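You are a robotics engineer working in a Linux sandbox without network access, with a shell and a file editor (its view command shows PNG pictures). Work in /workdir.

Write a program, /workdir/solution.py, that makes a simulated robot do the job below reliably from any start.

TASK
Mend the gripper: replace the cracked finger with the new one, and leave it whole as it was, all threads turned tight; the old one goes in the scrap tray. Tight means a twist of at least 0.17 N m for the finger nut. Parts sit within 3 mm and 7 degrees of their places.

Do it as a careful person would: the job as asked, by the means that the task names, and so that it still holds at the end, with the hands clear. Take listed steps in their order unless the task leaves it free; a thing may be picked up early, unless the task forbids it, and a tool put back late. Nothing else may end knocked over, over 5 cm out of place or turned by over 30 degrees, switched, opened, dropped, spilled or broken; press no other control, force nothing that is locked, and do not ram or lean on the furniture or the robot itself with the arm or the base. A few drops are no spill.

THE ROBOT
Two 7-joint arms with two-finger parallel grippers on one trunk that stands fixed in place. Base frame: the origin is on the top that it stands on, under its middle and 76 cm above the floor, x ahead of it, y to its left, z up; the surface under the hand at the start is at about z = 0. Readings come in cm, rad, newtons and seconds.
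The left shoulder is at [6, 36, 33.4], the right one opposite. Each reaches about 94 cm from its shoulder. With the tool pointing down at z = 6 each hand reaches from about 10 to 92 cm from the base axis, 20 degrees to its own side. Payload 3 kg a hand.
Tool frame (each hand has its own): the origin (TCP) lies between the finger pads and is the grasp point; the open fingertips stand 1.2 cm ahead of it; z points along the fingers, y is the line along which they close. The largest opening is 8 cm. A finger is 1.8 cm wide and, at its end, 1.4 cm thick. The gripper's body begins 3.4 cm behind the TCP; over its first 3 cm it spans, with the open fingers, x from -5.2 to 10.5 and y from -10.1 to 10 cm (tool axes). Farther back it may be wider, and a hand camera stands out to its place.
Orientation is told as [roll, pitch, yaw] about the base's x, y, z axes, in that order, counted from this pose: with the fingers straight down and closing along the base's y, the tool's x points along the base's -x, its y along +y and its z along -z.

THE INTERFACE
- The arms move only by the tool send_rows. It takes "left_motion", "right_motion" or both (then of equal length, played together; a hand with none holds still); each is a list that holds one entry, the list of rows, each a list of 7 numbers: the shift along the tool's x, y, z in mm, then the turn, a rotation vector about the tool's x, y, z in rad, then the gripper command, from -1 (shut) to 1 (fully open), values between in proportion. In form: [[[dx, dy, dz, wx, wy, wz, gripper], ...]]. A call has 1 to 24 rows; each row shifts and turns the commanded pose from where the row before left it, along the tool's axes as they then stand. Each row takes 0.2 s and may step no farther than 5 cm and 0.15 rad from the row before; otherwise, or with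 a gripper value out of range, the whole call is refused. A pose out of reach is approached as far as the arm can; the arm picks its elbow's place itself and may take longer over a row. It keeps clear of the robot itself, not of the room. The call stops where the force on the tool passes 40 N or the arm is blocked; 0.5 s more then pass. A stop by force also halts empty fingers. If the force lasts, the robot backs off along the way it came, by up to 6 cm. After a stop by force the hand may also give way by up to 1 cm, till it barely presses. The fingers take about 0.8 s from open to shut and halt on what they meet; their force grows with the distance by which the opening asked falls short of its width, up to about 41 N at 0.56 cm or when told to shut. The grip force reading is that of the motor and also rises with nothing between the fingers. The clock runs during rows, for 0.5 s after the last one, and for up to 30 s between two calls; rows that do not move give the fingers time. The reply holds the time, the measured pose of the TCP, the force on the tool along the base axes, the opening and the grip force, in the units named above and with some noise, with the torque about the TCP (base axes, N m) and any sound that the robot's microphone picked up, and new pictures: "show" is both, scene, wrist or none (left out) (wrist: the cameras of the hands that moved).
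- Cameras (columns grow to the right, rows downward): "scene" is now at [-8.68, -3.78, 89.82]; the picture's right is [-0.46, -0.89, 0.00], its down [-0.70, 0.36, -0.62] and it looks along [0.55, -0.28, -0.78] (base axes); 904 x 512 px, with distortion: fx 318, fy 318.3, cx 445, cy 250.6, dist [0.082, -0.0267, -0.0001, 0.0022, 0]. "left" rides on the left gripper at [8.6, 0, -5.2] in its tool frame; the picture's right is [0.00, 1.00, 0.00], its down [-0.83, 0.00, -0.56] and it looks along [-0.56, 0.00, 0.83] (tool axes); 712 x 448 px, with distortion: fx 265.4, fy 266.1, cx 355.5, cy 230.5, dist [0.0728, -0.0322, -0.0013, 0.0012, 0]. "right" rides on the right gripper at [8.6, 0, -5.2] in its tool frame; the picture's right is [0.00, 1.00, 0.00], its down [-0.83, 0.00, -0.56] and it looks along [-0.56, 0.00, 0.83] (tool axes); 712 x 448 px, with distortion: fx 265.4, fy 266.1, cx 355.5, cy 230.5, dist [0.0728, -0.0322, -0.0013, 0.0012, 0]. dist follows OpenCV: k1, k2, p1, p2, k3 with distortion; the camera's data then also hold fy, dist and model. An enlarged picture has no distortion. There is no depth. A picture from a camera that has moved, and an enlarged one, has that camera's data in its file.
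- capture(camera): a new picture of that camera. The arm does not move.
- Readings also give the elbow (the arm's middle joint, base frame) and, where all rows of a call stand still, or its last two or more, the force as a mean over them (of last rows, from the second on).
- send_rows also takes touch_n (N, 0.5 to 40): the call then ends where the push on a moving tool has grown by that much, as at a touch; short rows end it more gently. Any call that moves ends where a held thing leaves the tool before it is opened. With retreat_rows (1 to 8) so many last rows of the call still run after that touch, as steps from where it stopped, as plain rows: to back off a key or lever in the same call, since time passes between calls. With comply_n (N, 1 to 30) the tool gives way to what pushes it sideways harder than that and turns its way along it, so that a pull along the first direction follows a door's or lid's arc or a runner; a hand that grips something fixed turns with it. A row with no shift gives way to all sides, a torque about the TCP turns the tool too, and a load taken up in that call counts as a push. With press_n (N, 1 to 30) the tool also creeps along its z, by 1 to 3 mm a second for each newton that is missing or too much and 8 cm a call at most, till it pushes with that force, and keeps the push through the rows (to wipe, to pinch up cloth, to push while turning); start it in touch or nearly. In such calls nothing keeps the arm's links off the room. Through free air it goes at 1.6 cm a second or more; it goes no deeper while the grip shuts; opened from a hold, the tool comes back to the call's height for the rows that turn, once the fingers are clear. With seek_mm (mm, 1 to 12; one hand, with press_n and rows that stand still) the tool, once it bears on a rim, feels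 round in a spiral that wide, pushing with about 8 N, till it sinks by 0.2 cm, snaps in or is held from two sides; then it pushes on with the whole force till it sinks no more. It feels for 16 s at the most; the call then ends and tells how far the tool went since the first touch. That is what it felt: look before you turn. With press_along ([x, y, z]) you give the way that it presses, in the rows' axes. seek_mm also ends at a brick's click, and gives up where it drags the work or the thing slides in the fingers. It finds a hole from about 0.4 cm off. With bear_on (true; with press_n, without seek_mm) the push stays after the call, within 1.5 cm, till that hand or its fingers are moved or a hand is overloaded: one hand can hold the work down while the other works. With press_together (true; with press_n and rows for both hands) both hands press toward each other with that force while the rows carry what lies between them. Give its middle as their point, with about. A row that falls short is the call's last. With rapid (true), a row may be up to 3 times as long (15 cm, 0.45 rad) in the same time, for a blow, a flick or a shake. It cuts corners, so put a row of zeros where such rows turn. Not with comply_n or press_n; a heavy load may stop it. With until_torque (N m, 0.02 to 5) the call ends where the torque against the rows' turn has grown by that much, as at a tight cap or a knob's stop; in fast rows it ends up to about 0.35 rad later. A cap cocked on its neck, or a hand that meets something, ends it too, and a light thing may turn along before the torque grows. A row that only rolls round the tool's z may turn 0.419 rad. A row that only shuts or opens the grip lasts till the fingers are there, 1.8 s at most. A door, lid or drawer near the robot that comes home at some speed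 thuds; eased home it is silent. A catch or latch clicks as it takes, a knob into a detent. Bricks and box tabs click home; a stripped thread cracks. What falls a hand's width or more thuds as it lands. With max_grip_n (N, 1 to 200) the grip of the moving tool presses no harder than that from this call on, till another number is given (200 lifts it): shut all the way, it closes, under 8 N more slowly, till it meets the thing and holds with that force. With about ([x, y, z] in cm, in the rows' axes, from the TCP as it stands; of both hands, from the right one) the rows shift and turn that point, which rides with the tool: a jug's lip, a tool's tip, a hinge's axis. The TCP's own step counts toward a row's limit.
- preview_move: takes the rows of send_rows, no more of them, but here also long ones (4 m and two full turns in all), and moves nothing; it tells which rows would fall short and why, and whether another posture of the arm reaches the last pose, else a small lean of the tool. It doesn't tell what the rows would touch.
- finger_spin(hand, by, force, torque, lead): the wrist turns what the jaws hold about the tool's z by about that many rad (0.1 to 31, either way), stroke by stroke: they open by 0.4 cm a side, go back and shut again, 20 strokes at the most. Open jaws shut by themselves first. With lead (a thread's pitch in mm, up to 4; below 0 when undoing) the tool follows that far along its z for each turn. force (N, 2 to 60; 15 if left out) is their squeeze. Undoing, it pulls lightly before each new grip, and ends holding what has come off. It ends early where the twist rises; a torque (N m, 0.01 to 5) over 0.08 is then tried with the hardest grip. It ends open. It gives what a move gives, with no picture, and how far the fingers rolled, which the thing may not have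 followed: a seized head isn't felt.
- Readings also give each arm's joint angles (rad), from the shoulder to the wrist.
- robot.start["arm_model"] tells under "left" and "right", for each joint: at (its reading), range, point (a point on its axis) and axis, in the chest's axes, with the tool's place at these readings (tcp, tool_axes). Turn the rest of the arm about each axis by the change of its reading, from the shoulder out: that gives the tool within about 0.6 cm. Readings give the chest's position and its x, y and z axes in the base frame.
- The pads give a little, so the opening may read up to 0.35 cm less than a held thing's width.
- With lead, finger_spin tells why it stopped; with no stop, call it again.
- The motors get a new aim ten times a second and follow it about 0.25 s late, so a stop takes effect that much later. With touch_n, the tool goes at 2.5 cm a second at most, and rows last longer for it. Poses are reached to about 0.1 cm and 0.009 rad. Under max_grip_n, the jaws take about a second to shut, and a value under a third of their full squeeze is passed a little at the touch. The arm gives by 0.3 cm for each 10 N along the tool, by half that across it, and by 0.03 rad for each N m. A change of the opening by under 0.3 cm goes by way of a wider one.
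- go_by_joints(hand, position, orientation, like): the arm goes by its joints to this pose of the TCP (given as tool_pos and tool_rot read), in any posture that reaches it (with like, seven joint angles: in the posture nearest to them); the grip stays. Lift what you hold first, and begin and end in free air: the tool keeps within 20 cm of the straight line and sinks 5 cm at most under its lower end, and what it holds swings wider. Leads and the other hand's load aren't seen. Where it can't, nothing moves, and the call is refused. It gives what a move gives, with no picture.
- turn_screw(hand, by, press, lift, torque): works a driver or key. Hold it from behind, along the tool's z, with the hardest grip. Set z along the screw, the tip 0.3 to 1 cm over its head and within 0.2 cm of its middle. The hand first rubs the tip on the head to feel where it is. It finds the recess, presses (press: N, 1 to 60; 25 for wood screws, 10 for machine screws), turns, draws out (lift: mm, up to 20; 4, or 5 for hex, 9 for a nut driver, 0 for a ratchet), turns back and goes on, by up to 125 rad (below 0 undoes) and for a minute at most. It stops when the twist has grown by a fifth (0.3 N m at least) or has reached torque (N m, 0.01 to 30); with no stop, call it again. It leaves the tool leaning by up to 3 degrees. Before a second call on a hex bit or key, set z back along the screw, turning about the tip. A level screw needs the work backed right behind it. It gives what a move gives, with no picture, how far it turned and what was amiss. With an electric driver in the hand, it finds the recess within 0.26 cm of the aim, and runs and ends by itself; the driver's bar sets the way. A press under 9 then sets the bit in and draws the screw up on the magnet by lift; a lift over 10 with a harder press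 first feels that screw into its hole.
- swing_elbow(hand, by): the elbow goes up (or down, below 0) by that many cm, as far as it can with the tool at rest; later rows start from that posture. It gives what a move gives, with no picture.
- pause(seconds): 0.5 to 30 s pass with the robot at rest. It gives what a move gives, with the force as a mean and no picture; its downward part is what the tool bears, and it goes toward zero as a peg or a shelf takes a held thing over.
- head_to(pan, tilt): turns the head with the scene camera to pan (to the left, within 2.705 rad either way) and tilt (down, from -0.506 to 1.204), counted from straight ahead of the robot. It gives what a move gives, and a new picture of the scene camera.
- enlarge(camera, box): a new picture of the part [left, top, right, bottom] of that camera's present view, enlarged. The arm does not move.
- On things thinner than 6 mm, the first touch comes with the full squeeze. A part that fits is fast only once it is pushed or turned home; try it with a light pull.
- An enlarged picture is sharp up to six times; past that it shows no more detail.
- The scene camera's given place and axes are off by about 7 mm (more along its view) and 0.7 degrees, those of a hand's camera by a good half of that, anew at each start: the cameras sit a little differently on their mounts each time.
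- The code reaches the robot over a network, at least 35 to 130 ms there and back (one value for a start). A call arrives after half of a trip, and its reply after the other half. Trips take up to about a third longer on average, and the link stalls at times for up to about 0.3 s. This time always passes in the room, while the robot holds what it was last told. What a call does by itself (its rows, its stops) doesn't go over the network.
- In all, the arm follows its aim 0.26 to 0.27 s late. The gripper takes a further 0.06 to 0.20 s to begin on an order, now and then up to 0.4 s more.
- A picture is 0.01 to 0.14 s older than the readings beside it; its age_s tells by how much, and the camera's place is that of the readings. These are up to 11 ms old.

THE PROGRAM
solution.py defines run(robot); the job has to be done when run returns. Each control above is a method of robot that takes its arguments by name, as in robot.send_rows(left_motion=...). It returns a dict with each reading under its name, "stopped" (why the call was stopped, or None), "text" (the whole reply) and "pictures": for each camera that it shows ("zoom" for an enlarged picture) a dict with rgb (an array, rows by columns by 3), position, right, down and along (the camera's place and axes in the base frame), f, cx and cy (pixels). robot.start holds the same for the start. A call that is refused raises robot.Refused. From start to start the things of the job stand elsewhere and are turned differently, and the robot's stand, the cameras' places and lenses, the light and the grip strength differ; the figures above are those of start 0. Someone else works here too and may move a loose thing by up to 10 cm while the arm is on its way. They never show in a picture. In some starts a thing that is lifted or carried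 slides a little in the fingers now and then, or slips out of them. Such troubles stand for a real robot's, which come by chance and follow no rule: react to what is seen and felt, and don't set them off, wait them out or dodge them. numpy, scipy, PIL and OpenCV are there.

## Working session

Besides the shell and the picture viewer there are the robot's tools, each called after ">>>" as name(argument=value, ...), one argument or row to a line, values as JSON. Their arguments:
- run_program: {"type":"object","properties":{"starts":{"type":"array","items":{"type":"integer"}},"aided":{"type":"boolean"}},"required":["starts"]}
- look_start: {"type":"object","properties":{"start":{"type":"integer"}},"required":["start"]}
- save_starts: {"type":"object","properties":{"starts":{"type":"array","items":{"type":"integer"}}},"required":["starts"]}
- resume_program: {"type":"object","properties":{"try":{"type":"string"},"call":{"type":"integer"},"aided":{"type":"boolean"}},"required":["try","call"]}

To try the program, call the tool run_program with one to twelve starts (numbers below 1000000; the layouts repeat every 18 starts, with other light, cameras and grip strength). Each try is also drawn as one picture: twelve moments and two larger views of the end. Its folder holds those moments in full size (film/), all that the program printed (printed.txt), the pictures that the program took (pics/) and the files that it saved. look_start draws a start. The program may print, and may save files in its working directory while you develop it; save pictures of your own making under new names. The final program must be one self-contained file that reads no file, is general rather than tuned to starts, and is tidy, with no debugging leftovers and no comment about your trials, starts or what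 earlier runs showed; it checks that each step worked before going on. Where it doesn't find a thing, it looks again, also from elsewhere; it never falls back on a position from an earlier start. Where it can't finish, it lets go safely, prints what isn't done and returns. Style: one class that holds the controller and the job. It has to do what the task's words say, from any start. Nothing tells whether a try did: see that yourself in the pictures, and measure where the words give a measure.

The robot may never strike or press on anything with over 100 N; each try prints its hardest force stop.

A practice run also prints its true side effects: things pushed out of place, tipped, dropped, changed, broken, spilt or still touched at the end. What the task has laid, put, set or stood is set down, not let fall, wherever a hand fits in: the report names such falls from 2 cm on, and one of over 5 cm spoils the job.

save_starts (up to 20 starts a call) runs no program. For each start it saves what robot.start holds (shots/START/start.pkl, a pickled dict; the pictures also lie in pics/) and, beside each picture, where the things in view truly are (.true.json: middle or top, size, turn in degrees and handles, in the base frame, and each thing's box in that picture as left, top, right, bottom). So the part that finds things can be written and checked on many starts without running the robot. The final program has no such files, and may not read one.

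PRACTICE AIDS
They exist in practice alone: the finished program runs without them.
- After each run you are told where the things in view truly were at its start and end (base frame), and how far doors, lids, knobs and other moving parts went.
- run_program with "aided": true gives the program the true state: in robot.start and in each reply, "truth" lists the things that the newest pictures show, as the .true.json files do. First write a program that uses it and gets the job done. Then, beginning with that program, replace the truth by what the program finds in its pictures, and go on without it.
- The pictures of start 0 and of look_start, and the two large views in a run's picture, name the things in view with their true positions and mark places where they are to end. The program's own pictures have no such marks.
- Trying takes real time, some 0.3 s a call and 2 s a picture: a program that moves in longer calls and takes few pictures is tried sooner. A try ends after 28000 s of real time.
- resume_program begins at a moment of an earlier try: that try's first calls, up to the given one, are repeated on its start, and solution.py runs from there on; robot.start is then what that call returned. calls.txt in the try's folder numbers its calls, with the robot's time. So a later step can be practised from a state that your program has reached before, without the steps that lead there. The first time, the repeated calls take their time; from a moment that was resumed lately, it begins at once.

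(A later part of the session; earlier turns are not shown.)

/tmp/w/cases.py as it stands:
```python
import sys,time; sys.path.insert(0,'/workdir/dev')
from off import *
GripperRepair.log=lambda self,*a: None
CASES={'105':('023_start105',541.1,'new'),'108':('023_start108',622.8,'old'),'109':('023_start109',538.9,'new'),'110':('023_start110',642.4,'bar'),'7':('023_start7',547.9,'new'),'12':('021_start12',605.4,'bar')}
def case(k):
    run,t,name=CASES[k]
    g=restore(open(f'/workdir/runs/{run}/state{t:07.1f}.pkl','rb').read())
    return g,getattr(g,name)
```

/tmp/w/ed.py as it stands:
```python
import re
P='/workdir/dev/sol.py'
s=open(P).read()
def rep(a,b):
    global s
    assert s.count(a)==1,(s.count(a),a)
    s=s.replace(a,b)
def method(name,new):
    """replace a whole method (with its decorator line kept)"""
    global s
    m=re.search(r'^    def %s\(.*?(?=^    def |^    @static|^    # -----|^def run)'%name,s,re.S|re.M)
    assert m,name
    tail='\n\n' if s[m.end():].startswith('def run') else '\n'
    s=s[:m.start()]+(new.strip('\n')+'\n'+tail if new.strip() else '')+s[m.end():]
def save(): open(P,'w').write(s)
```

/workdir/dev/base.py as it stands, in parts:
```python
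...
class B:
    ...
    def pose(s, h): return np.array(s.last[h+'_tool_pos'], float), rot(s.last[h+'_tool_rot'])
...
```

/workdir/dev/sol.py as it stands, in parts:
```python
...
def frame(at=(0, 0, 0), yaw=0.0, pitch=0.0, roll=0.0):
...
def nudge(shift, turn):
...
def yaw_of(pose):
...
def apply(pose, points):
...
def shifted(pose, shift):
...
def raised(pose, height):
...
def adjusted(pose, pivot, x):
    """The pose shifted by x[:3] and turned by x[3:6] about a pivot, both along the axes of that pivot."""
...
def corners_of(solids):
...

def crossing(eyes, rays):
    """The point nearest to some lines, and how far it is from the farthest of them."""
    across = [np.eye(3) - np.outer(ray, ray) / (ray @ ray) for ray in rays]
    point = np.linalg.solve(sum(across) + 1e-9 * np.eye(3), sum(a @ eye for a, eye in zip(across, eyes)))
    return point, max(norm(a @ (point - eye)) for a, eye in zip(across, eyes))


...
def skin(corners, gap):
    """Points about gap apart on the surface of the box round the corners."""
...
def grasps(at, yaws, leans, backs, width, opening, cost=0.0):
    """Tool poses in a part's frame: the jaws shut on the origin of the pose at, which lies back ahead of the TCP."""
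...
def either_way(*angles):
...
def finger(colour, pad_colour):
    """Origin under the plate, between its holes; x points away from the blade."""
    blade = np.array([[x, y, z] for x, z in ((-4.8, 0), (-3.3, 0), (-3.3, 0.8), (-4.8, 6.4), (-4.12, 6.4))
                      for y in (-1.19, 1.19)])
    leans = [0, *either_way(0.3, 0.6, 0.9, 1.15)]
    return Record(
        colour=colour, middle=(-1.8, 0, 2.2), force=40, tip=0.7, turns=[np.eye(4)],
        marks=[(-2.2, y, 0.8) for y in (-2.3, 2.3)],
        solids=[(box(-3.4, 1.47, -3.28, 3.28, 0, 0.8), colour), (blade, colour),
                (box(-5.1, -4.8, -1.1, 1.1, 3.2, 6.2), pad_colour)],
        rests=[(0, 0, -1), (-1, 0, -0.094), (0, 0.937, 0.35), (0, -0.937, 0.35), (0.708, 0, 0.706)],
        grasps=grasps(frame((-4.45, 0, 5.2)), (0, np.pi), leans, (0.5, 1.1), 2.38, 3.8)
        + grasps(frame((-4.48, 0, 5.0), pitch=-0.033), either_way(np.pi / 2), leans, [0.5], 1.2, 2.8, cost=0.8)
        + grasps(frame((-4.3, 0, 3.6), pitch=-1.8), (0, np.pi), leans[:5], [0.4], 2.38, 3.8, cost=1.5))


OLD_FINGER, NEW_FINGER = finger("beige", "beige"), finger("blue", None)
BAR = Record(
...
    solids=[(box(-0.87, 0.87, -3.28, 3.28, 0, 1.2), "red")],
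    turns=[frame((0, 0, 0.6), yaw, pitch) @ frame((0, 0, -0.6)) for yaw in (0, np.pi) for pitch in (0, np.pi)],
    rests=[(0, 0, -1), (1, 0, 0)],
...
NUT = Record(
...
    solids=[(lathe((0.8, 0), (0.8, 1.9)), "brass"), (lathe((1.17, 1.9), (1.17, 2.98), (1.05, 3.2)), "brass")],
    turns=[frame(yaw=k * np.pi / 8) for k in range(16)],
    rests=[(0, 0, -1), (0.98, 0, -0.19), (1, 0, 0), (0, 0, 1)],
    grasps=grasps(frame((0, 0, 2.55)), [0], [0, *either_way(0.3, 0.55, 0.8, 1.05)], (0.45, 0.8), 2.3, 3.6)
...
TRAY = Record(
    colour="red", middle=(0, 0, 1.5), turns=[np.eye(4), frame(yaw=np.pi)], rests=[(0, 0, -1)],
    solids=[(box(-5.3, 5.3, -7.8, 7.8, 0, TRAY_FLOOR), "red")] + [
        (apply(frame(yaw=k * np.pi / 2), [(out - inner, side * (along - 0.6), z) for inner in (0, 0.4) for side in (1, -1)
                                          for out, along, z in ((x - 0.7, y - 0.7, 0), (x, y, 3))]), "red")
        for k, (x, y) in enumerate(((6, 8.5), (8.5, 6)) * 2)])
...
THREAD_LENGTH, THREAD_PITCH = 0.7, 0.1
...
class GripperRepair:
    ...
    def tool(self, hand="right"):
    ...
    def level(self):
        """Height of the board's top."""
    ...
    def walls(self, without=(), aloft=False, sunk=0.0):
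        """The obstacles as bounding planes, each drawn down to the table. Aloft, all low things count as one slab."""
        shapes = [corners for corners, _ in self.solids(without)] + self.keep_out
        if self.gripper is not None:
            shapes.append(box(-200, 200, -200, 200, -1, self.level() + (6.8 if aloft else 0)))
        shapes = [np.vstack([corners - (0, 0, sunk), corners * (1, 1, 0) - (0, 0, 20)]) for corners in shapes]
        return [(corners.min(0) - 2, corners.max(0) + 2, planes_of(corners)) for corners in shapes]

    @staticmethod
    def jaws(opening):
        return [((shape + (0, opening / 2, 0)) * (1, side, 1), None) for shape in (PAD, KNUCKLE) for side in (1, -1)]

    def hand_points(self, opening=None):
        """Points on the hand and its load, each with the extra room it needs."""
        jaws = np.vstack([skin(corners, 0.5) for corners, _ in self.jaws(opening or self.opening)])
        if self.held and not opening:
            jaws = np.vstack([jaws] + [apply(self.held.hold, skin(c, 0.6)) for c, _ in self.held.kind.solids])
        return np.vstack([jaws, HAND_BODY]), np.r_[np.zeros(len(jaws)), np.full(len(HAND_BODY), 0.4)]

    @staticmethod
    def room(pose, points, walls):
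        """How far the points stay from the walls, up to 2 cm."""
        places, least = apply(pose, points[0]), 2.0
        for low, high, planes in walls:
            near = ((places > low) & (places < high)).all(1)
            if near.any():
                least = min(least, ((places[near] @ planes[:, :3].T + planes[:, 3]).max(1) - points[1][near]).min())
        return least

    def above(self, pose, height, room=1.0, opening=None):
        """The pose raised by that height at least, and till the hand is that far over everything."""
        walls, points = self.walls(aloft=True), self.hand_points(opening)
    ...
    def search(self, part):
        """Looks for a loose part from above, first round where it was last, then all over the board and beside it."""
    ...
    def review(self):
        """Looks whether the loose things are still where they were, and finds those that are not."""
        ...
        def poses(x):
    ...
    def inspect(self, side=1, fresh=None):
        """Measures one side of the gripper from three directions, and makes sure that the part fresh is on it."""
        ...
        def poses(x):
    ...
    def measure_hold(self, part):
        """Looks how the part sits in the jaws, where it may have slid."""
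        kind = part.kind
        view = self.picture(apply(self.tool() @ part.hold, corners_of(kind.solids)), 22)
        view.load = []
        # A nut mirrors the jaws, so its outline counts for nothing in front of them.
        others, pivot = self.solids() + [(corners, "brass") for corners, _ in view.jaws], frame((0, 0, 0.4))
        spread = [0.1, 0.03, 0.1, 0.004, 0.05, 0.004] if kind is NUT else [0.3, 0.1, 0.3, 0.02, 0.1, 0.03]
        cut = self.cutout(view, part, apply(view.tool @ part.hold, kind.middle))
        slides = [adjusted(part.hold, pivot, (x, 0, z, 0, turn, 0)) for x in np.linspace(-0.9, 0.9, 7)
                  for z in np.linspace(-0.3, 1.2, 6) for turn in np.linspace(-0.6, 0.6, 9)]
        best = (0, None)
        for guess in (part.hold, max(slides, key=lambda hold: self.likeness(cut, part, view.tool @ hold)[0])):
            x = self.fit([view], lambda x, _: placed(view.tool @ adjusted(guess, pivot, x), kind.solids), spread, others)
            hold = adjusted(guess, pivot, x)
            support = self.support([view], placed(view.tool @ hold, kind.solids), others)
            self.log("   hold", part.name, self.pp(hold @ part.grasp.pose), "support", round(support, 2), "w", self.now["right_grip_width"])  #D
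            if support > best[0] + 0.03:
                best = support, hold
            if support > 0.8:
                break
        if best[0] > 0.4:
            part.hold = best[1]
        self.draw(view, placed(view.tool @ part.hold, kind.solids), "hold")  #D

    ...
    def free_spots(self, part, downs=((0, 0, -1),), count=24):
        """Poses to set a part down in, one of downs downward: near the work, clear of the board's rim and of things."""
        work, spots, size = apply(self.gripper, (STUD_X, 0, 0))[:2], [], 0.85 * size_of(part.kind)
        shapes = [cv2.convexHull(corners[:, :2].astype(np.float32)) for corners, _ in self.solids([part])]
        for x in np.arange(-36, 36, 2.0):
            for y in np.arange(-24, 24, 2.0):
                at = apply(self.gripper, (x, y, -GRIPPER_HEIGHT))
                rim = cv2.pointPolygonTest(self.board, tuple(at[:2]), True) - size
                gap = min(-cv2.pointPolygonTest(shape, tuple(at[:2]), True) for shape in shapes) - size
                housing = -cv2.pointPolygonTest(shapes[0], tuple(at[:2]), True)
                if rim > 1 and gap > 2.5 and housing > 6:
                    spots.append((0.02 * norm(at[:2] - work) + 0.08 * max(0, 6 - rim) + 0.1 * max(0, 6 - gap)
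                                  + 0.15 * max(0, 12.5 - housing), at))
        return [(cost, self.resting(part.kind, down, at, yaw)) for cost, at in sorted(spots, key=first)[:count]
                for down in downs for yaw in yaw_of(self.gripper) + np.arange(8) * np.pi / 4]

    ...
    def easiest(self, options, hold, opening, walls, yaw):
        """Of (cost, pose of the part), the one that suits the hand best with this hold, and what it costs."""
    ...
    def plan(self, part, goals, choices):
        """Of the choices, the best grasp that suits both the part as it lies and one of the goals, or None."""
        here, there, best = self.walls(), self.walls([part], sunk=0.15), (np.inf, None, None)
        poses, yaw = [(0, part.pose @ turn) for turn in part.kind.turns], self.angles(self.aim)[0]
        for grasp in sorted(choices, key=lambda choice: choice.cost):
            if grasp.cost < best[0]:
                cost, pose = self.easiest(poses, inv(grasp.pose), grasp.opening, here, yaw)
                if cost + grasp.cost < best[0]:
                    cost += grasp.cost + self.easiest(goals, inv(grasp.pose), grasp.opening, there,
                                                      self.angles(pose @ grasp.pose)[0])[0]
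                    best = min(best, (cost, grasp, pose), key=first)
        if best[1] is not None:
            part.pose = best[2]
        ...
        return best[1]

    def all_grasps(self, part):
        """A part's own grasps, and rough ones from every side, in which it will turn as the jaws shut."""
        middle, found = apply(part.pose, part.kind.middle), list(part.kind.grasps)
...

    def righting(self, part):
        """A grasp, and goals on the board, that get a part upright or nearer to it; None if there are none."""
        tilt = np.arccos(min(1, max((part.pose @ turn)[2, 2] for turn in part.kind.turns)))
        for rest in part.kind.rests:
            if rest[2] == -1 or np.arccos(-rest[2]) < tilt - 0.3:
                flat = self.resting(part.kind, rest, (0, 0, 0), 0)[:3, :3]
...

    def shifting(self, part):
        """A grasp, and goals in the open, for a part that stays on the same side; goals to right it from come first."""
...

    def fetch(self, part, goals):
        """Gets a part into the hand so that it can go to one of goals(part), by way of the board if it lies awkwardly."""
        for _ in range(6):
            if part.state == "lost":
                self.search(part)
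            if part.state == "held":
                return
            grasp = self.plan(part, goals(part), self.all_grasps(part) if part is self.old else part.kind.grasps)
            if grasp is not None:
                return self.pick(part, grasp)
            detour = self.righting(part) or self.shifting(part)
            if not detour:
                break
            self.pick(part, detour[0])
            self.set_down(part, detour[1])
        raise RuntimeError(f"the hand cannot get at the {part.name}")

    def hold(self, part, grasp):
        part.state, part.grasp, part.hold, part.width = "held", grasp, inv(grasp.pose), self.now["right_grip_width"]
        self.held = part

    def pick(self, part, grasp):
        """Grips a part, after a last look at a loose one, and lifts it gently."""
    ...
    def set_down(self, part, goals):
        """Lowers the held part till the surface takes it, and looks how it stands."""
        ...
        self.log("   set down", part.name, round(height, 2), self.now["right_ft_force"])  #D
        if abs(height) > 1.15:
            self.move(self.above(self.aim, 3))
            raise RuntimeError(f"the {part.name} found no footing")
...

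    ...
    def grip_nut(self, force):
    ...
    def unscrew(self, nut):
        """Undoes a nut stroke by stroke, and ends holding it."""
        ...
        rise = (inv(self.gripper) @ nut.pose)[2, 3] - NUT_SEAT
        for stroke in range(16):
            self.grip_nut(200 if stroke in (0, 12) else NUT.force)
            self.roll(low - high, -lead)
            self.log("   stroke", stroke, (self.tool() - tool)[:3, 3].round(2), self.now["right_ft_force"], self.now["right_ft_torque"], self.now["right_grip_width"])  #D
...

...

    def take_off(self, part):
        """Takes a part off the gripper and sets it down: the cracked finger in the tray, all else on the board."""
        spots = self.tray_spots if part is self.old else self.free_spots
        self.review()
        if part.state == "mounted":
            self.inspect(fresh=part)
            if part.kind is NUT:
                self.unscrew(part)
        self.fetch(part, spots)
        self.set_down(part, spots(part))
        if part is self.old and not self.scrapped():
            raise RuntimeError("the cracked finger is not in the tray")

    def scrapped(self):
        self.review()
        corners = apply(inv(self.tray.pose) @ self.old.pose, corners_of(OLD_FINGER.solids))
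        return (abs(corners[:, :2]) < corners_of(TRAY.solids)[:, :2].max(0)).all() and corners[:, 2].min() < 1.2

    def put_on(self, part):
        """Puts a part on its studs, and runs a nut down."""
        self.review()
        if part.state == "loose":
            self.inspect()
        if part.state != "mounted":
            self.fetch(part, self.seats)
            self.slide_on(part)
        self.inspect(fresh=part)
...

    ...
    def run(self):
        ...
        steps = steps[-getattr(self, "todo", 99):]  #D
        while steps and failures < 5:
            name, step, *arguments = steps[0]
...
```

```bash
cd /workdir && python3 - <<'EOF'
exec(open('/tmp/w/ed.py').read())
rep('''        marks=[(-2.2, y, 0.8) for y in (-2.3, 2.3)],
''','''        marks=[(-2.2, y, 0.8) for y in (-2.3, 2.3)],
        sites=[(-4.45, 0, 5.4), (-4.1, 0, 2.8)] + [(x, y, 0.4) for x in (0.5, -2.5) for y in (-2.4, 2.4)],
''')
rep('''force=30, tip=0.65, marks=[(0, 0, 1.2)],
''','''force=30, tip=0.65, marks=[(0, 0, 1.2)],
    sites=[(0, y, 0.6) for y in (0, -2.4, 2.4)],
''')
rep('''force=25, tip=0.25, marks=[(0, 0, 3.2)],
''','''force=25, tip=0.25, marks=[(0, 0, 3.2)],
    sites=[(0, 0, 2.5), (0, 0, 0.8)],
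''')
method('all_grasps','''
    @staticmethod
    def all_grasps(part):
        """A part's own grasps, and rough ones from every side, in which it may turn as the jaws shut."""
        kind, found = part.kind, list(part.kind.grasps)
        points = np.vstack([skin(corners, 0.3) for corners, _ in kind.solids])
        for site, yaw, lean in product(kind.sites, np.arange(24) * np.pi / 12, (0, *either_way(0.25, 0.45), -0.65, -0.85)):
            at = inv(part.pose) @ frame(apply(part.pose, site), yaw_of(part.pose) + yaw, lean)
            x, y, z = apply(inv(at), points).T
            between = y[(abs(x) < 1.1) & (z > -1)]
            width = np.ptp(between)
            if width < 5:
                found += grasps(at @ frame((0, between.min() + width / 2, 0)), [0], [0], (0.4, 0.9), None, width + 1,
                                1 + width + 0.4 * norm(np.subtract(site, kind.middle)))
        return found
''')
rep('''                cost, pose = self.easiest(poses, inv(grasp.pose), grasp.opening, here, yaw)''',
    '''                cost, pose = self.easiest(poses if grasp.width else poses[:1], inv(grasp.pose), grasp.opening, here, yaw)''')
rep('''                if rim > 1 and gap > 2.5 and housing > 6:
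                    spots.append((0.02 * norm(at[:2] - work) + 0.08 * max(0, 6 - rim) + 0.1 * max(0, 6 - gap)
                                  + 0.15 * max(0, 12.5 - housing), at))''',
'''                if rim > 0 and gap > 1 and housing > 6:
                    spots.append((0.02 * norm(at[:2] - work) + 0.08 * max(0, 6 - rim) + 0.1 * max(0, 6 - gap)
                                  + 0.15 * max(0, 12.5 - housing) + (rim < 1 or gap < 2.5), at))''')
rep('''        tilt = np.arccos(min(1, max((part.pose @ turn)[2, 2] for turn in part.kind.turns)))
        for rest in part.kind.rests:
            if rest[2] == -1 or np.arccos(-rest[2]) < tilt - 0.3:''','''        for rest in part.kind.rests:
            if rest[2] == -1 or np.arccos(-rest[2]) < tilt_of(part) - 0.3:''')
rep('''def crossing(eyes, rays):''','''def tilt_of(part):
    return np.arccos(min(1, max((part.pose @ turn)[2, 2] for turn in part.kind.turns)))


def crossing(eyes, rays):''')
method('fetch','''
    def fetch(self, part, goals):
        """Gets a part into the hand so that it can go to one of goals(part), by way of the board if it lies awkwardly.

        A lying nut is stood up first, as its tilt in the jaws is hard to see.
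        """
        for attempt in range(7):
            if part.state == "lost":
                self.search(part)
            if part.state == "held":
                return
            if part.kind is not NUT or tilt_of(part) < 0.5 or attempt > 4:
                grasp = self.plan(part, goals(part), self.all_grasps(part) if part is self.old else part.kind.grasps)
                if grasp is not None:
                    return self.pick(part, grasp)
            detour = self.righting(part) or self.shifting(part)
            if not detour:
                break
            self.pick(part, detour[0])
            self.set_down(part, detour[1])
        raise RuntimeError(f"the hand cannot get at the {part.name}")
''')
rep('''        if abs(height) > 1.15:
''','''        if not -1.15 < height < (1.15 if part.grasp.width else 4):
''')
rep('''        slides = [adjusted(part.hold, pivot, (x, 0, z, 0, turn, 0)) for x in np.linspace(-0.9, 0.9, 7)
                  for z in np.linspace(-0.3, 1.2, 6) for turn in np.linspace(-0.6, 0.6, 9)]
''','''        # One picture does not tell how far off a nut is, so a nut is taken to slide downward only.
        down, across = -view.tool[2, :3] * (1, 0, 1), [0] if kind is NUT else np.linspace(-0.9, 0.9, 7)
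        slides = [adjusted(part.hold, pivot, (*(down * drop + (x, 0, 0)), 0, turn, 0))
                  for x, drop, turn in product(across, np.linspace(-0.3, 1.2, 6), np.linspace(-0.6, 0.6, 9))]
''')
rep('''            if support > best[0] + 0.03:
''','''            if support > best[0] + 0.12:
''')
rep('''        for stroke in range(16):
            self.grip_nut(200 if stroke in (0, 12) else NUT.force)
''','''        for stroke in range(int((THREAD_LENGTH - min(rise, THREAD_LENGTH)) / lead) + 3):
            self.grip_nut(NUT.force if stroke else 200)
''')
method('take_off','''
    def take_off(self, part):
        """Takes a part off the gripper and sets it down: the cracked finger in the tray, all else on the board."""
        spots = self.tray_spots if part is self.old else self.free_spots
        self.review()
        if part.state == "mounted":
            self.inspect(fresh=part)
            if part.kind is NUT:
                self.unscrew(part)
        elif part.state == "loose" and part is not self.old and part.pose[2, 3] < self.level() + 5:
            return
        elif part.state == "loose" and self.in_tray() and not self.plan(part, spots(part), self.all_grasps(part)):
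            return
        self.fetch(part, spots)
        self.set_down(part, spots(part))
        if part is self.old:
            self.review()
            if not self.in_tray():
                raise RuntimeError("the cracked finger is not in the tray")
''')
method('scrapped','''
    def in_tray(self):
        corners = apply(inv(self.tray.pose) @ self.old.pose, corners_of(OLD_FINGER.solids))
        return (abs(corners[:, :2]) < corners_of(TRAY.solids)[:, :2].max(0)).all() and corners[:, 2].min() < 1.2
''')
rep('''        self.inspect()
        if not self.scrapped():
''','''        self.inspect()
        self.review()
        if not self.in_tray():
''')
rep('while steps and failures < 5:','while steps and failures < 8:')
save()
EOF
cat > /tmp/w/t8.py <<'EOF'
from cases import *
def trial(g,part,goals):
    t=time.time(); chain=''
    for attempt in range(7):
        if part.kind is not NUT or tilt_of(part)<0.5 or attempt>4:
            gr=g.plan(part,goals(part),g.all_grasps(part) if part is g.old else part.kind.grasps)
            if gr is not None: chain+='D%.0f'%np.degrees(np.arccos(-gr.pose[2,2])); break
        d=g.righting(part); chain+='R' if d else 'S'; d=d or g.shifting(part)
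        if not d: chain+='-FAIL'; break
        gr,spots=d; part.state='held'
        goal=g.easiest(spots,inv(gr.pose),gr.opening,g.walls(sunk=0.4),0)[1]; part.state='loose'
        down=-goal[2,:3]
        best=max(((np.dot(down,turn[:3,:3]@np.array(r)/norm(r)),turn[:3,:3]@np.array(r)) for r in part.kind.rests for turn in part.kind.turns),key=first)[1]
        d=goal[:3,:3]@best/norm(best); ax=np.cross(d,(0,0,-1)); 
        R=nudge((0,0,0),ax/max(norm(ax),1e-9)*np.arccos(np.clip(-d[2],-1,1)))
        mid=apply(goal,part.kind.middle); p=R@goal; p=shifted(p,mid-apply(p,part.kind.middle))
        part.pose=raised(p,g.level()-apply(p,corners_of(part.kind.solids))[:,2].min())
        if chain.endswith('SSS'): chain+='-LOOP'; break
    else: chain+='-LOOP'
    return f'{chain}({time.time()-t:.0f}s)'
if __name__=='__main__':
  for k in CASES:
    g,part=case(k)
    print(k,part.name,len(g.all_grasps(part)),len(g.free_spots(part))//8,g.in_tray(),trial(g,part,g.tray_spots if part is g.old else g.seats),flush=True)
EOF
cd /tmp/w && timeout 550 python3 t8.py
```

```text
105 new finger 984 13 True SD66(8s)
108 cracked finger 982 1 True D87(7s)
109 new finger 620 6 True SD17(23s)
110 clamp bar 616 24 True S-FAIL(9s)
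7 new finger 966 18 True SSS-LOOP(26s)
12 clamp bar 588 24 True S-FAIL(14s)
```

```bash
cd /workdir && wc -l dev/sol.py && sed -n 1,420p dev/sol.py
```

```text
1489 dev/sol.py
"""Replaces the cracked finger of a parallel gripper that stands on a service board.

The right hand does the job and its camera does the looking. Every part is a few convex solids with a
colour: they are matched to pictures to find the part, and they are the obstacles that moves are planned
round. Lengths are in cm, angles in rad, and poses are 4 x 4 matrices in the base frame.
"""
from itertools import product
from types import SimpleNamespace as Record

import cv2
import numpy as np
from numpy.linalg import inv, norm
from scipy.ndimage import gaussian_filter1d
from scipy.optimize import least_squares
from scipy.spatial import ConvexHull
from scipy.spatial.transform import Rotation
LOG = open("log.txt", "w")  #D
INJECT = 0  #D
import warnings; warnings.filterwarnings("ignore", "Gimbal")  #D
np.set_printoptions(precision=3, suppress=True, linewidth=200)  #D


# ---------------------------------------------------------------- geometry

def frame(at=(0, 0, 0), yaw=0.0, pitch=0.0, roll=0.0):
    pose = np.eye(4)
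    pose[:3, :3], pose[:3, 3] = Rotation.from_euler("ZYX", [yaw, pitch, roll]).as_matrix(), at
    return pose


def nudge(shift, turn):
    pose = np.eye(4)
    pose[:3, :3], pose[:3, 3] = cv2.Rodrigues(np.array(turn, float))[0], shift
    return pose


def turn_of(pose):
    return Rotation.from_matrix(pose[:3, :3]).as_rotvec()


def yaw_of(pose):
    return np.arctan2(pose[1, 0], pose[0, 0])


def apply(pose, points):
    return np.asarray(points, float) @ pose[:3, :3].T + pose[:3, 3]


def shifted(pose, shift):
    pose = pose.copy()
    pose[:3, 3] += shift
    return pose


def raised(pose, height):
    return shifted(pose, (0, 0, height))


def adjusted(pose, pivot, x):
    """The pose shifted by x[:3] and turned by x[3:6] about a pivot, both along the axes of that pivot."""
    return pivot @ nudge(x[:3], x[3:6]) @ inv(pivot) @ pose


def box(x0, x1, y0, y1, z0, z1):
    return np.array([[x, y, z] for x in (x0, x1) for y in (y0, y1) for z in (z0, z1)], float)


def lathe(*rings, sides=24):
    angles = np.arange(sides) * 2 * np.pi / sides
    return np.vstack([np.c_[r * np.cos(angles), r * np.sin(angles), np.full(sides, z)] for r, z in rings])


def placed(pose, solids):
    return [(apply(pose, corners), colour) for corners, colour in solids]


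def corners_of(solids):
    return np.vstack([corners for corners, _ in solids])


def size_of(kind):
    return norm(corners_of(kind.solids) - kind.middle, axis=1).max()


def tilt_of(part):
    return np.arccos(min(1, max((part.pose @ turn)[2, 2] for turn in part.kind.turns)))


def crossing(eyes, rays):
    """The point nearest to some lines, and how far it is from the farthest of them."""
    across = [np.eye(3) - np.outer(ray, ray) / (ray @ ray) for ray in rays]
    point = np.linalg.solve(sum(across) + 1e-9 * np.eye(3), sum(a @ eye for a, eye in zip(across, eyes)))
    return point, max(norm(a @ (point - eye)) for a, eye in zip(across, eyes))


def planes_of(corners):
    return np.unique(ConvexHull(corners).equations.round(5), axis=0)


def skin(corners, gap):
    """Points about gap apart on the surface of the box round the corners."""
    low, high = corners.min(0), corners.max(0)
    axes = [np.linspace(a, b, int(np.ceil((b - a) / gap)) + 1) for a, b in zip(low, high)]
    points = np.stack(np.meshgrid(*axes), -1).reshape(-1, 3)
    return points[((points == low) | (points == high)).any(1)]


def first(items):
    return items[0]


def ramp(x, low, high):
    return np.clip((x - low) / (high - low), 0, 1)


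# ---------------------------------------------------------------- the hand and the parts

FINGERS_DOWN = np.diag([-1.0, 1.0, -1.0, 1.0])
PAD = box(-0.9, 0.9, 0, 1.4, -0.9, 1.27)
KNUCKLE = box(-1.05, 1.05, 0.4, 2.6, -3.4, -1.4)
HAND_BODY = np.vstack([skin(box(-2.5, 2.5, -10.2, 10.2, -10, -3.4), 1.0),
                       skin(box(-5.4, -2.5, -2.5, 2.5, -10, -4.6), 1.0),
                       skin(box(2.5, 10.6, -2.5, 2.5, -10, -4.4), 1.0),
                       lathe((5, -11), (7.5, -12.5), (10, -13), (10, -15), (9, -18), (9, -22), sides=40)])


def grasps(at, yaws, leans, backs, width, opening, cost=0.0):
    """Tool poses in a part's frame: the jaws shut on the origin of the pose at, which lies back ahead of the TCP."""
    return [Record(pose=at @ frame(yaw=yaw, pitch=lean) @ FINGERS_DOWN @ frame((0, 0, -back)), width=width,
                   opening=opening, cost=cost + 0.5 * abs(lean) + 0.4 * k)
            for yaw in yaws for lean in leans for k, back in enumerate(backs)]


def either_way(*angles):
    return [sign * angle for angle in angles for sign in (1, -1)]


def finger(colour, pad_colour):
    """Origin under the plate, between its holes; x points away from the blade."""
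    blade = np.array([[x, y, z] for x, z in ((-4.8, 0), (-3.3, 0), (-3.3, 0.8), (-4.8, 6.4), (-4.12, 6.4))
                      for y in (-1.19, 1.19)])
    leans = [0, *either_way(0.3, 0.6, 0.9, 1.15)]
    return Record(
        colour=colour, middle=(-1.8, 0, 2.2), force=40, tip=0.7, turns=[np.eye(4)],
        marks=[(-2.2, y, 0.8) for y in (-2.3, 2.3)],
        sites=[(-4.45, 0, 5.4), (-4.1, 0, 2.8)] + [(x, y, 0.4) for x in (0.5, -2.5) for y in (-2.4, 2.4)],
        solids=[(box(-3.4, 1.47, -3.28, 3.28, 0, 0.8), colour), (blade, colour),
                (box(-5.1, -4.8, -1.1, 1.1, 3.2, 6.2), pad_colour)],
        rests=[(0, 0, -1), (-1, 0, -0.094), (0, 0.937, 0.35), (0, -0.937, 0.35), (0.708, 0, 0.706)],
        grasps=grasps(frame((-4.45, 0, 5.2)), (0, np.pi), leans, (0.5, 1.1), 2.38, 3.8)
        + grasps(frame((-4.48, 0, 5.0), pitch=-0.033), either_way(np.pi / 2), leans, [0.5], 1.2, 2.8, cost=0.8)
        + grasps(frame((-4.3, 0, 3.6), pitch=-1.8), (0, np.pi), leans[:5], [0.4], 2.38, 3.8, cost=1.5))


OLD_FINGER, NEW_FINGER = finger("beige", "beige"), finger("blue", None)
BAR = Record(
    colour="red", middle=(0, 0, 0.6), force=30, tip=0.65, marks=[(0, 0, 1.2)],
    sites=[(0, y, 0.6) for y in (0, -2.4, 2.4)],
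    solids=[(box(-0.87, 0.87, -3.28, 3.28, 0, 1.2), "red")],
    turns=[frame((0, 0, 0.6), yaw, pitch) @ frame((0, 0, -0.6)) for yaw in (0, np.pi) for pitch in (0, np.pi)],
    rests=[(0, 0, -1), (1, 0, 0)],
    # The pads stay a gap above the bar's underside, as the finger beneath it is just as wide.
    grasps=[grasps(frame((x * np.sign(lean), 0, gap - apply(frame(pitch=lean) @ FINGERS_DOWN, PAD)[:, 2].min())),
                   [0], [lean], [0], 6.56, 8, cost)[0]
            for lean in either_way(0.2, 0.5, 0.8, 1.05) for x, gap, cost in ((0.25, 0.25, 0), (0.25, 0.45, 0.4), (0.85, 0.25, 1.5))
            if x < abs(lean) + 0.1])
NUT = Record(
    colour="brass", middle=(0, 0, 1.8), force=25, tip=0.25, marks=[(0, 0, 3.2)],
    sites=[(0, 0, 2.5), (0, 0, 0.8)],
    solids=[(lathe((0.8, 0), (0.8, 1.9)), "brass"), (lathe((1.17, 1.9), (1.17, 2.98), (1.05, 3.2)), "brass")],
    turns=[frame(yaw=k * np.pi / 8) for k in range(16)],
    rests=[(0, 0, -1), (0.98, 0, -0.19), (1, 0, 0), (0, 0, 1)],
    grasps=grasps(frame((0, 0, 2.55)), [0], [0, *either_way(0.3, 0.55, 0.8, 1.05)], (0.45, 0.8), 2.3, 3.6)
    + grasps(frame((0, 0, 0.6)), [0], either_way(2.1, 2.35, 2.6), [1.0], 1.6, 3.6))
TRAY_FLOOR = 0.45
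TRAY = Record(
    colour="red", middle=(0, 0, 1.5), turns=[np.eye(4), frame(yaw=np.pi)], rests=[(0, 0, -1)],
    solids=[(box(-5.3, 5.3, -7.8, 7.8, 0, TRAY_FLOOR), "red")] + [
        (apply(frame(yaw=k * np.pi / 2), [(out - inner, side * (along - 0.6), z) for inner in (0, 0.4) for side in (1, -1)
                                          for out, along, z in ((x - 0.7, y - 0.7, 0), (x, y, 3))]), "red")
        for k, (x, y) in enumerate(((6, 8.5), (8.5, 6)) * 2)])

# The gripper's frame lies on top of its carriages, with x toward the cracked finger.
GRIPPER_HEIGHT, BOARD_THICKNESS = 8.8, 0.9
HOUSING = [(box(-9.5, 9.5, -3.7, 3.7, -GRIPPER_HEIGHT, -0.1), None),
           (box(-7.8, 7.8, -5.1, 5.1, -GRIPPER_HEIGHT, -7.6), None)]
STUD_X, STUD_Y, STUD_TOP = 6.8, 2.3, 3.2
BAR_SEAT, NUT_SEAT = 0.8, 2.0
THREAD_LENGTH, THREAD_PITCH = 0.7, 0.1
TIGHT = 0.17
TIGHTENING_GRIP = 32  # N; the pads slip at about twice that twist, which spares the thread
NUT_OPENING = 3.1


class GripperRepair:
    def __init__(self, robot):
        self.robot = robot
        self.now = robot.start
        self.aim = self.tool()
        self.opening = self.jaw_order = 8
        self.arm = self.now["arm_model"]["right"]
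        self.chest = np.eye(4)
        self.chest[:3, :3], self.chest[:3, 3] = np.transpose(self.now["chest axes"]), self.now["chest position"]
        self.shoulder = apply(self.chest, self.arm["point"][0])
        self.lens = self.now["pictures"]["right"]
        self.mount = inv(self.aim) @ self.camera_pose(self.lens)
        self.mount_error = np.eye(4)
        self.white, self.board_warmth = None, 0.0
        self.gripper = self.board = self.held = None
        self.keep_out = []
        self.rearward = []  # the yaw at which the jaws hide nothing of the board from the camera, once it is known

        def part(name, kind, seat, state="mounted"):
            return Record(name=name, kind=kind, seat=seat, state=state, pose=None, hold=None, grasp=None, width=None)

        near, far = frame((STUD_X, 0, 0)), frame((-STUD_X, 0, 0), np.pi)
        self.old = part("cracked finger", OLD_FINGER, near)
        self.new = part("new finger", NEW_FINGER, near, "lost")
        self.bar = part("clamp bar", BAR, raised(near, BAR_SEAT))
        self.nuts, self.far_nuts = ([part("finger nut", NUT, side @ frame((0, y, NUT_SEAT))) for y in (-STUD_Y, STUD_Y)]
                                    for side in (near, far))
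        self.tray = part("scrap tray", TRAY, None, "lost")
        self.parts = [self.old, self.new, self.bar, *self.nuts, *self.far_nuts, self.tray,
                      part("sound finger", NEW_FINGER, far), part("clamp bar", BAR, raised(far, BAR_SEAT))]
        self.truth, self.drops, self.rng = {}, 0, np.random.default_rng(int(self.lens["f"] * 1000))  #D

    def log(self, *words):  #D
        print(f"{self.now['t']:7.1f}", *words, file=LOG, flush=True)  #D
    def pp(self, pose):  #D
        return np.r_[pose[:3, 3], np.degrees(Rotation.from_matrix(pose[:3, :3]).as_euler("ZYX"))].round(2)  #D
    def note_truth(self, reply):  #D
        now = {}  #D
        for x in reply.get("truth", []):  #D
            if "centre" in x and x["name"] in ("finger nut", "clamp bar", "cracked finger", "new finger", "gripper", "scrap tray", "gripper leaflet"):  #D
                now.setdefault(x["name"], []).append((*x["centre"], x["yaw"], x["tilt"]))  #D
        for name, items in now.items():  #D
            old = self.truth.setdefault(name, [])  #D
            for it in items:  #D
                if not any(norm(np.subtract(it[:3], o[:3])) < 0.35 and abs(it[4] - o[4]) < 3 for o in old):  #D
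                    self.log("      TRUE", name, it); old.append(it)  #D
    def draw(self, view, solids, tag):  #D
        im = np.ascontiguousarray(view.rgb.astype(np.uint8)[:, :, ::-1])  #D
        for corners, colour in solids:  #D
            cv2.polylines(im, [cv2.convexHull((self.project(view, corners) * 16).astype(np.int32))], True, (0, 255, 0), 1, cv2.LINE_AA, 4)  #D
        cv2.imwrite(f"d{self.now['t']:07.1f}_{tag}.jpg", im)  #D
    # ------------------------------------------------------------ moving

    def tool(self, hand="right"):
        roll, pitch, yaw = self.now[hand + "_tool_rot"]
        return frame(self.now[hand + "_tool_pos"], yaw, pitch, roll) @ FINGERS_DOWN

    def azimuth(self, at):
        return np.arctan2(at[1] - self.shoulder[1], at[0] - self.shoulder[0])

    def yaw_range(self, at):
        """The least and the greatest yaw that the wrist allows over a point, with some room to spare."""
        low, high = self.arm["range"][6]
        return self.azimuth(at) - high + 0.45, self.azimuth(at) - low - 0.35

    def angles(self, pose):
        """Yaw, pitch and roll of a tool pose, the yaw counted the way the wrist can turn."""
        yaw, pitch, roll = Rotation.from_matrix((pose @ FINGERS_DOWN)[:3, :3]).as_euler("ZYX")
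        middle = np.mean(self.yaw_range(pose[:3, 3]))
        return np.array([middle + (yaw - middle + np.pi) % (2 * np.pi) - np.pi, pitch, roll])

    def posture(self, pose):
        """Joint angles that reach a pose with the elbow on top, and how far they stay from their limits."""
        azimuth = self.azimuth(pose[:3, 3])
        joints = np.array([azimuth, 0.3, 0, 2.0, 0, 0.9, azimuth - self.angles(pose)[0]])
        home = np.eye(4)
        home[:3, :3], home[:3, 3] = np.transpose(self.arm["tool_axes"]), self.arm["tcp"]
        for _ in range(25):
            chain, lines = self.chest, []
            for point, axis, angle in zip(self.arm["point"], np.array(self.arm["axis"]), joints - self.arm["at"]):
                lines.append((apply(chain, point), chain[:3, :3] @ axis))
                chain = chain @ nudge(point, axis * angle) @ nudge(np.negative(point), (0, 0, 0))
            tool = chain @ home
            error = np.r_[(pose[:3, 3] - tool[:3, 3]) / 30, turn_of(pose @ inv(tool))]
            if norm(error) < 0.003:
                low, high = np.transpose(self.arm["range"])
                return joints, min((joints - low).min(), (high - joints).min(), joints[3] - 0.55)
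            points, axes = np.transpose(lines, (1, 0, 2))
            jacobian = np.c_[np.cross(axes, tool[:3, 3] - points) / 30, axes].T
            jacobian[:, 2] = 0
            joints += np.clip(np.linalg.lstsq(jacobian, error, rcond=None)[0], -0.4, 0.4)
        return joints, -1.0

    def path(self, start, goal, step, turn):
        angles = self.angles(start)
        shift, change = goal[:3, 3] - start[:3, 3], self.angles(goal) - angles
        count = int(max(1, np.ceil(norm(shift) / step), np.ceil(abs(change).sum() / turn)))
        return [frame(start[:3, 3] + shift * k / count, *(angles + change * k / count)) @ FINGERS_DOWN
                for k in range(1, count + 1)]

    def send(self, steps, **options):
        """Plays steps (shift, turn) given in the tool's axes. False if a touch or twist that was asked for ended them."""
        if INJECT and self.held and len(steps) > 3 and not options and self.drops < 3 and self.rng.random() < INJECT:  #D
            self.drops += 1; cut = steps[:self.rng.integers(1, len(steps))]; self.send(cut, show="none")  #D
            part, self.held = self.held, None; part.state, part.pose = "lost", self.tool() @ part.hold  #D
            self.log("INJECT", part.name, apply(inv(self.gripper), apply(part.pose, part.kind.middle)).round(1))  #D
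            self.open_jaws(min(8, part.width + 1.0)); self.move(still=3); self.shut_jaws(part.kind.force)  #D
            raise RuntimeError(f"the {part.name} was dropped on purpose")  #D
        for k in range(0, len(steps), 24):
            rows = [[*map(float, np.r_[shift * 10, turn].round(3)), round(self.jaw_order / 4 - 1, 3)]
                    for shift, turn in steps[k:k + 24]]
            self.now = self.robot.send_rows(right_motion=[rows], **options)
            self.note_truth(self.now)  #D
            extra = [l for l in self.now["text"].split("\n") if not l.startswith(("t:", "left", "right_", "chest", "head", "right joints", "stopped", "stops so far"))]  #D
            if extra or self.now["stopped"]: self.log("   ..", (self.now["stopped"] or "")[:110], extra, self.now["right_ft_force"])  #D
            for shift, turn in steps[k:k + 24]:
                self.aim = self.aim @ nudge(shift, turn)
            stopped = self.now["stopped"] or ""
            short = "out of reach" in self.now["text"] or norm(self.tool()[:3, 3] - self.aim[:3, 3]) > 1.5
            if stopped or short:
                self.aim = self.tool()
            if self.held and ("left the tool" in stopped or self.now["right_grip_width"] < 0.6 * self.held.width):
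                part, self.held = self.held, None
                part.state, part.pose = "lost", self.tool() @ part.hold
                raise RuntimeError(f"the {part.name} slipped out of the hand")
            if stopped and options.keys() & {"touch_n", "until_torque", "seek_mm"}:
                return False
            if stopped or short:
                raise RuntimeError("the arm did not get to its goal")
        return True

    def move(self, *goals, step=4.0, still=0, **options):
        """Goes through the poses in straight lines."""
        steps, aim, rest = [], self.aim, (np.zeros(3), np.zeros(3))
        for goal in goals:
            if np.allclose(goal, aim, atol=0.004):
                continue
            steps += [rest] * bool(steps)
            for pose in self.path(aim, goal, step, 0.14):
                change = inv(aim) @ pose
                steps.append((change[:3, 3].round(2), turn_of(change).round(3)))
                aim = aim @ nudge(*steps[-1])
        return self.send(steps + [rest] * still or [rest], **options)

    def roll(self, angle, advance=0.0, **options):
        """Turns about the tool's z (clockwise from above for angles over 0) and advances along it."""
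        shares = np.linspace(0, 1, int(abs(angle) / 0.41) + 2)
        shifts, turns = np.diff((shares * advance).round(2)), np.diff((shares * angle).round(3))
        return self.send([(np.array([0, 0, s]), np.array([0, 0, t])) for s, t in zip(shifts, turns)], **options)

    def open_jaws(self, width):
        self.opening = self.jaw_order = width
        self.move(still=1)

    def shut_jaws(self, force):
        self.jaw_order = 0
        self.move(max_grip_n=force)
        self.opening = self.now["right_grip_width"]
        return self.opening

    def straighten(self):
        """Puts the elbow back on top. The hand swings wide meanwhile, so this is done high up and well out."""
        azimuth = self.azimuth(self.aim[:3, 3])
        pose = frame(self.shoulder + (62 * np.cos(azimuth), 62 * np.sin(azimuth), 5), azimuth) @ FINGERS_DOWN
        self.move(raised(self.aim, max(0, pose[2, 3] - self.aim[2, 3])), pose)
        self.now = self.robot.go_by_joints(hand="right", position=pose[:3, 3].tolist(), orientation=[0, 0, float(azimuth)],
                                           like=self.posture(pose)[0].tolist())
        self.log("   straightened", self.now["right_joint angles"], self.now["stopped"])  #D
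        self.aim = self.tool()
        if self.now["stopped"]:
            raise RuntimeError("the arm was stopped while it changed its posture")

    def route(self, goal, inward):
        """Corners of the lowest clear way to a pose, its middle drawn that far toward the shoulder, and poses on it."""
        walls, points, ends = self.walls(aloft=True), self.hand_points(), [self.aim, goal]
        if inward:
            middle = self.path(self.aim, goal, 1, 0.1)
            middle = middle[len(middle) // 2]
            azimuth = self.azimuth(middle[:3, 3])
            ends.insert(1, shifted(middle, (-inward * np.cos(azimuth), -inward * np.sin(azimuth), 0)))
        for height in np.arange(min(pose[2, 3] for pose in ends), 70, 0.5):
            corners = [raised(pose, max(0, height - pose[2, 3])) for pose in ends]
            poses = corners[:1] + [pose for leg in zip(corners, corners[1:]) for pose in self.path(*leg, 1.5, 0.12)]
            if all(self.room(pose, points, walls) > 0.9 for pose in poses):
                return corners, poses
        raise RuntimeError("there is no clear way for the hand")

    def travel(self, goal, opening=None):
        """Goes up, across and down to a pose, no higher than it takes to clear everything."""
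        if abs(self.now["right_joint angles"][2]) > 0.9 and not self.held:
            self.log("   POSTURE", self.now["right_joint angles"])  #D
            self.straighten()
        if opening:
            self.opening = self.jaw_order = opening
        for inward in (0, 8, 16):
            corners, poses = self.route(goal, inward)
            if all(self.posture(pose)[1] > 0 for pose in poses[3::4]):
                break
        if inward: self.log("   inward", inward)  #D
        self.move(*corners, goal, step=3 if self.held else 4, still=1)

    def approach(self, goal, point=(0, 0, 0), tolerance=0.05):
        """Comes down to a pose in short steps that take out the arm's play at a point of the tool's frame."""
        bias = np.zeros(3)
        for k, height in enumerate((1.0, 0.6, 0.3, 0, 0, 0)):
            if not self.move(shifted(raised(goal, height), bias), step=0.5, still=1, touch_n=4):
                return False
            error = apply(raised(goal, height), point) - apply(self.tool(), point)
            if k >= 3 and norm(error[:2]) < tolerance:
                break
            bias += 0.7 * error
        self.log("   approach", k, error.round(2), "q3", self.now["right_joint angles"][2])  #D
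        return True

    # ------------------------------------------------------------ keeping clear

    def level(self):
        """Height of the board's top."""
        return self.gripper[2, 3] - GRIPPER_HEIGHT

    def studs(self, side):
        """The stretch of the two studs of one side that no part covers."""
        found = []
        for y in (-STUD_Y, STUD_Y):
            on = [p.kind for p in self.parts if p.state == "mounted" and p.seat[0, 3] * side > 0 and p.seat[1, 3] * y > -1]
            if not any(kind is NUT for kind in on):
```

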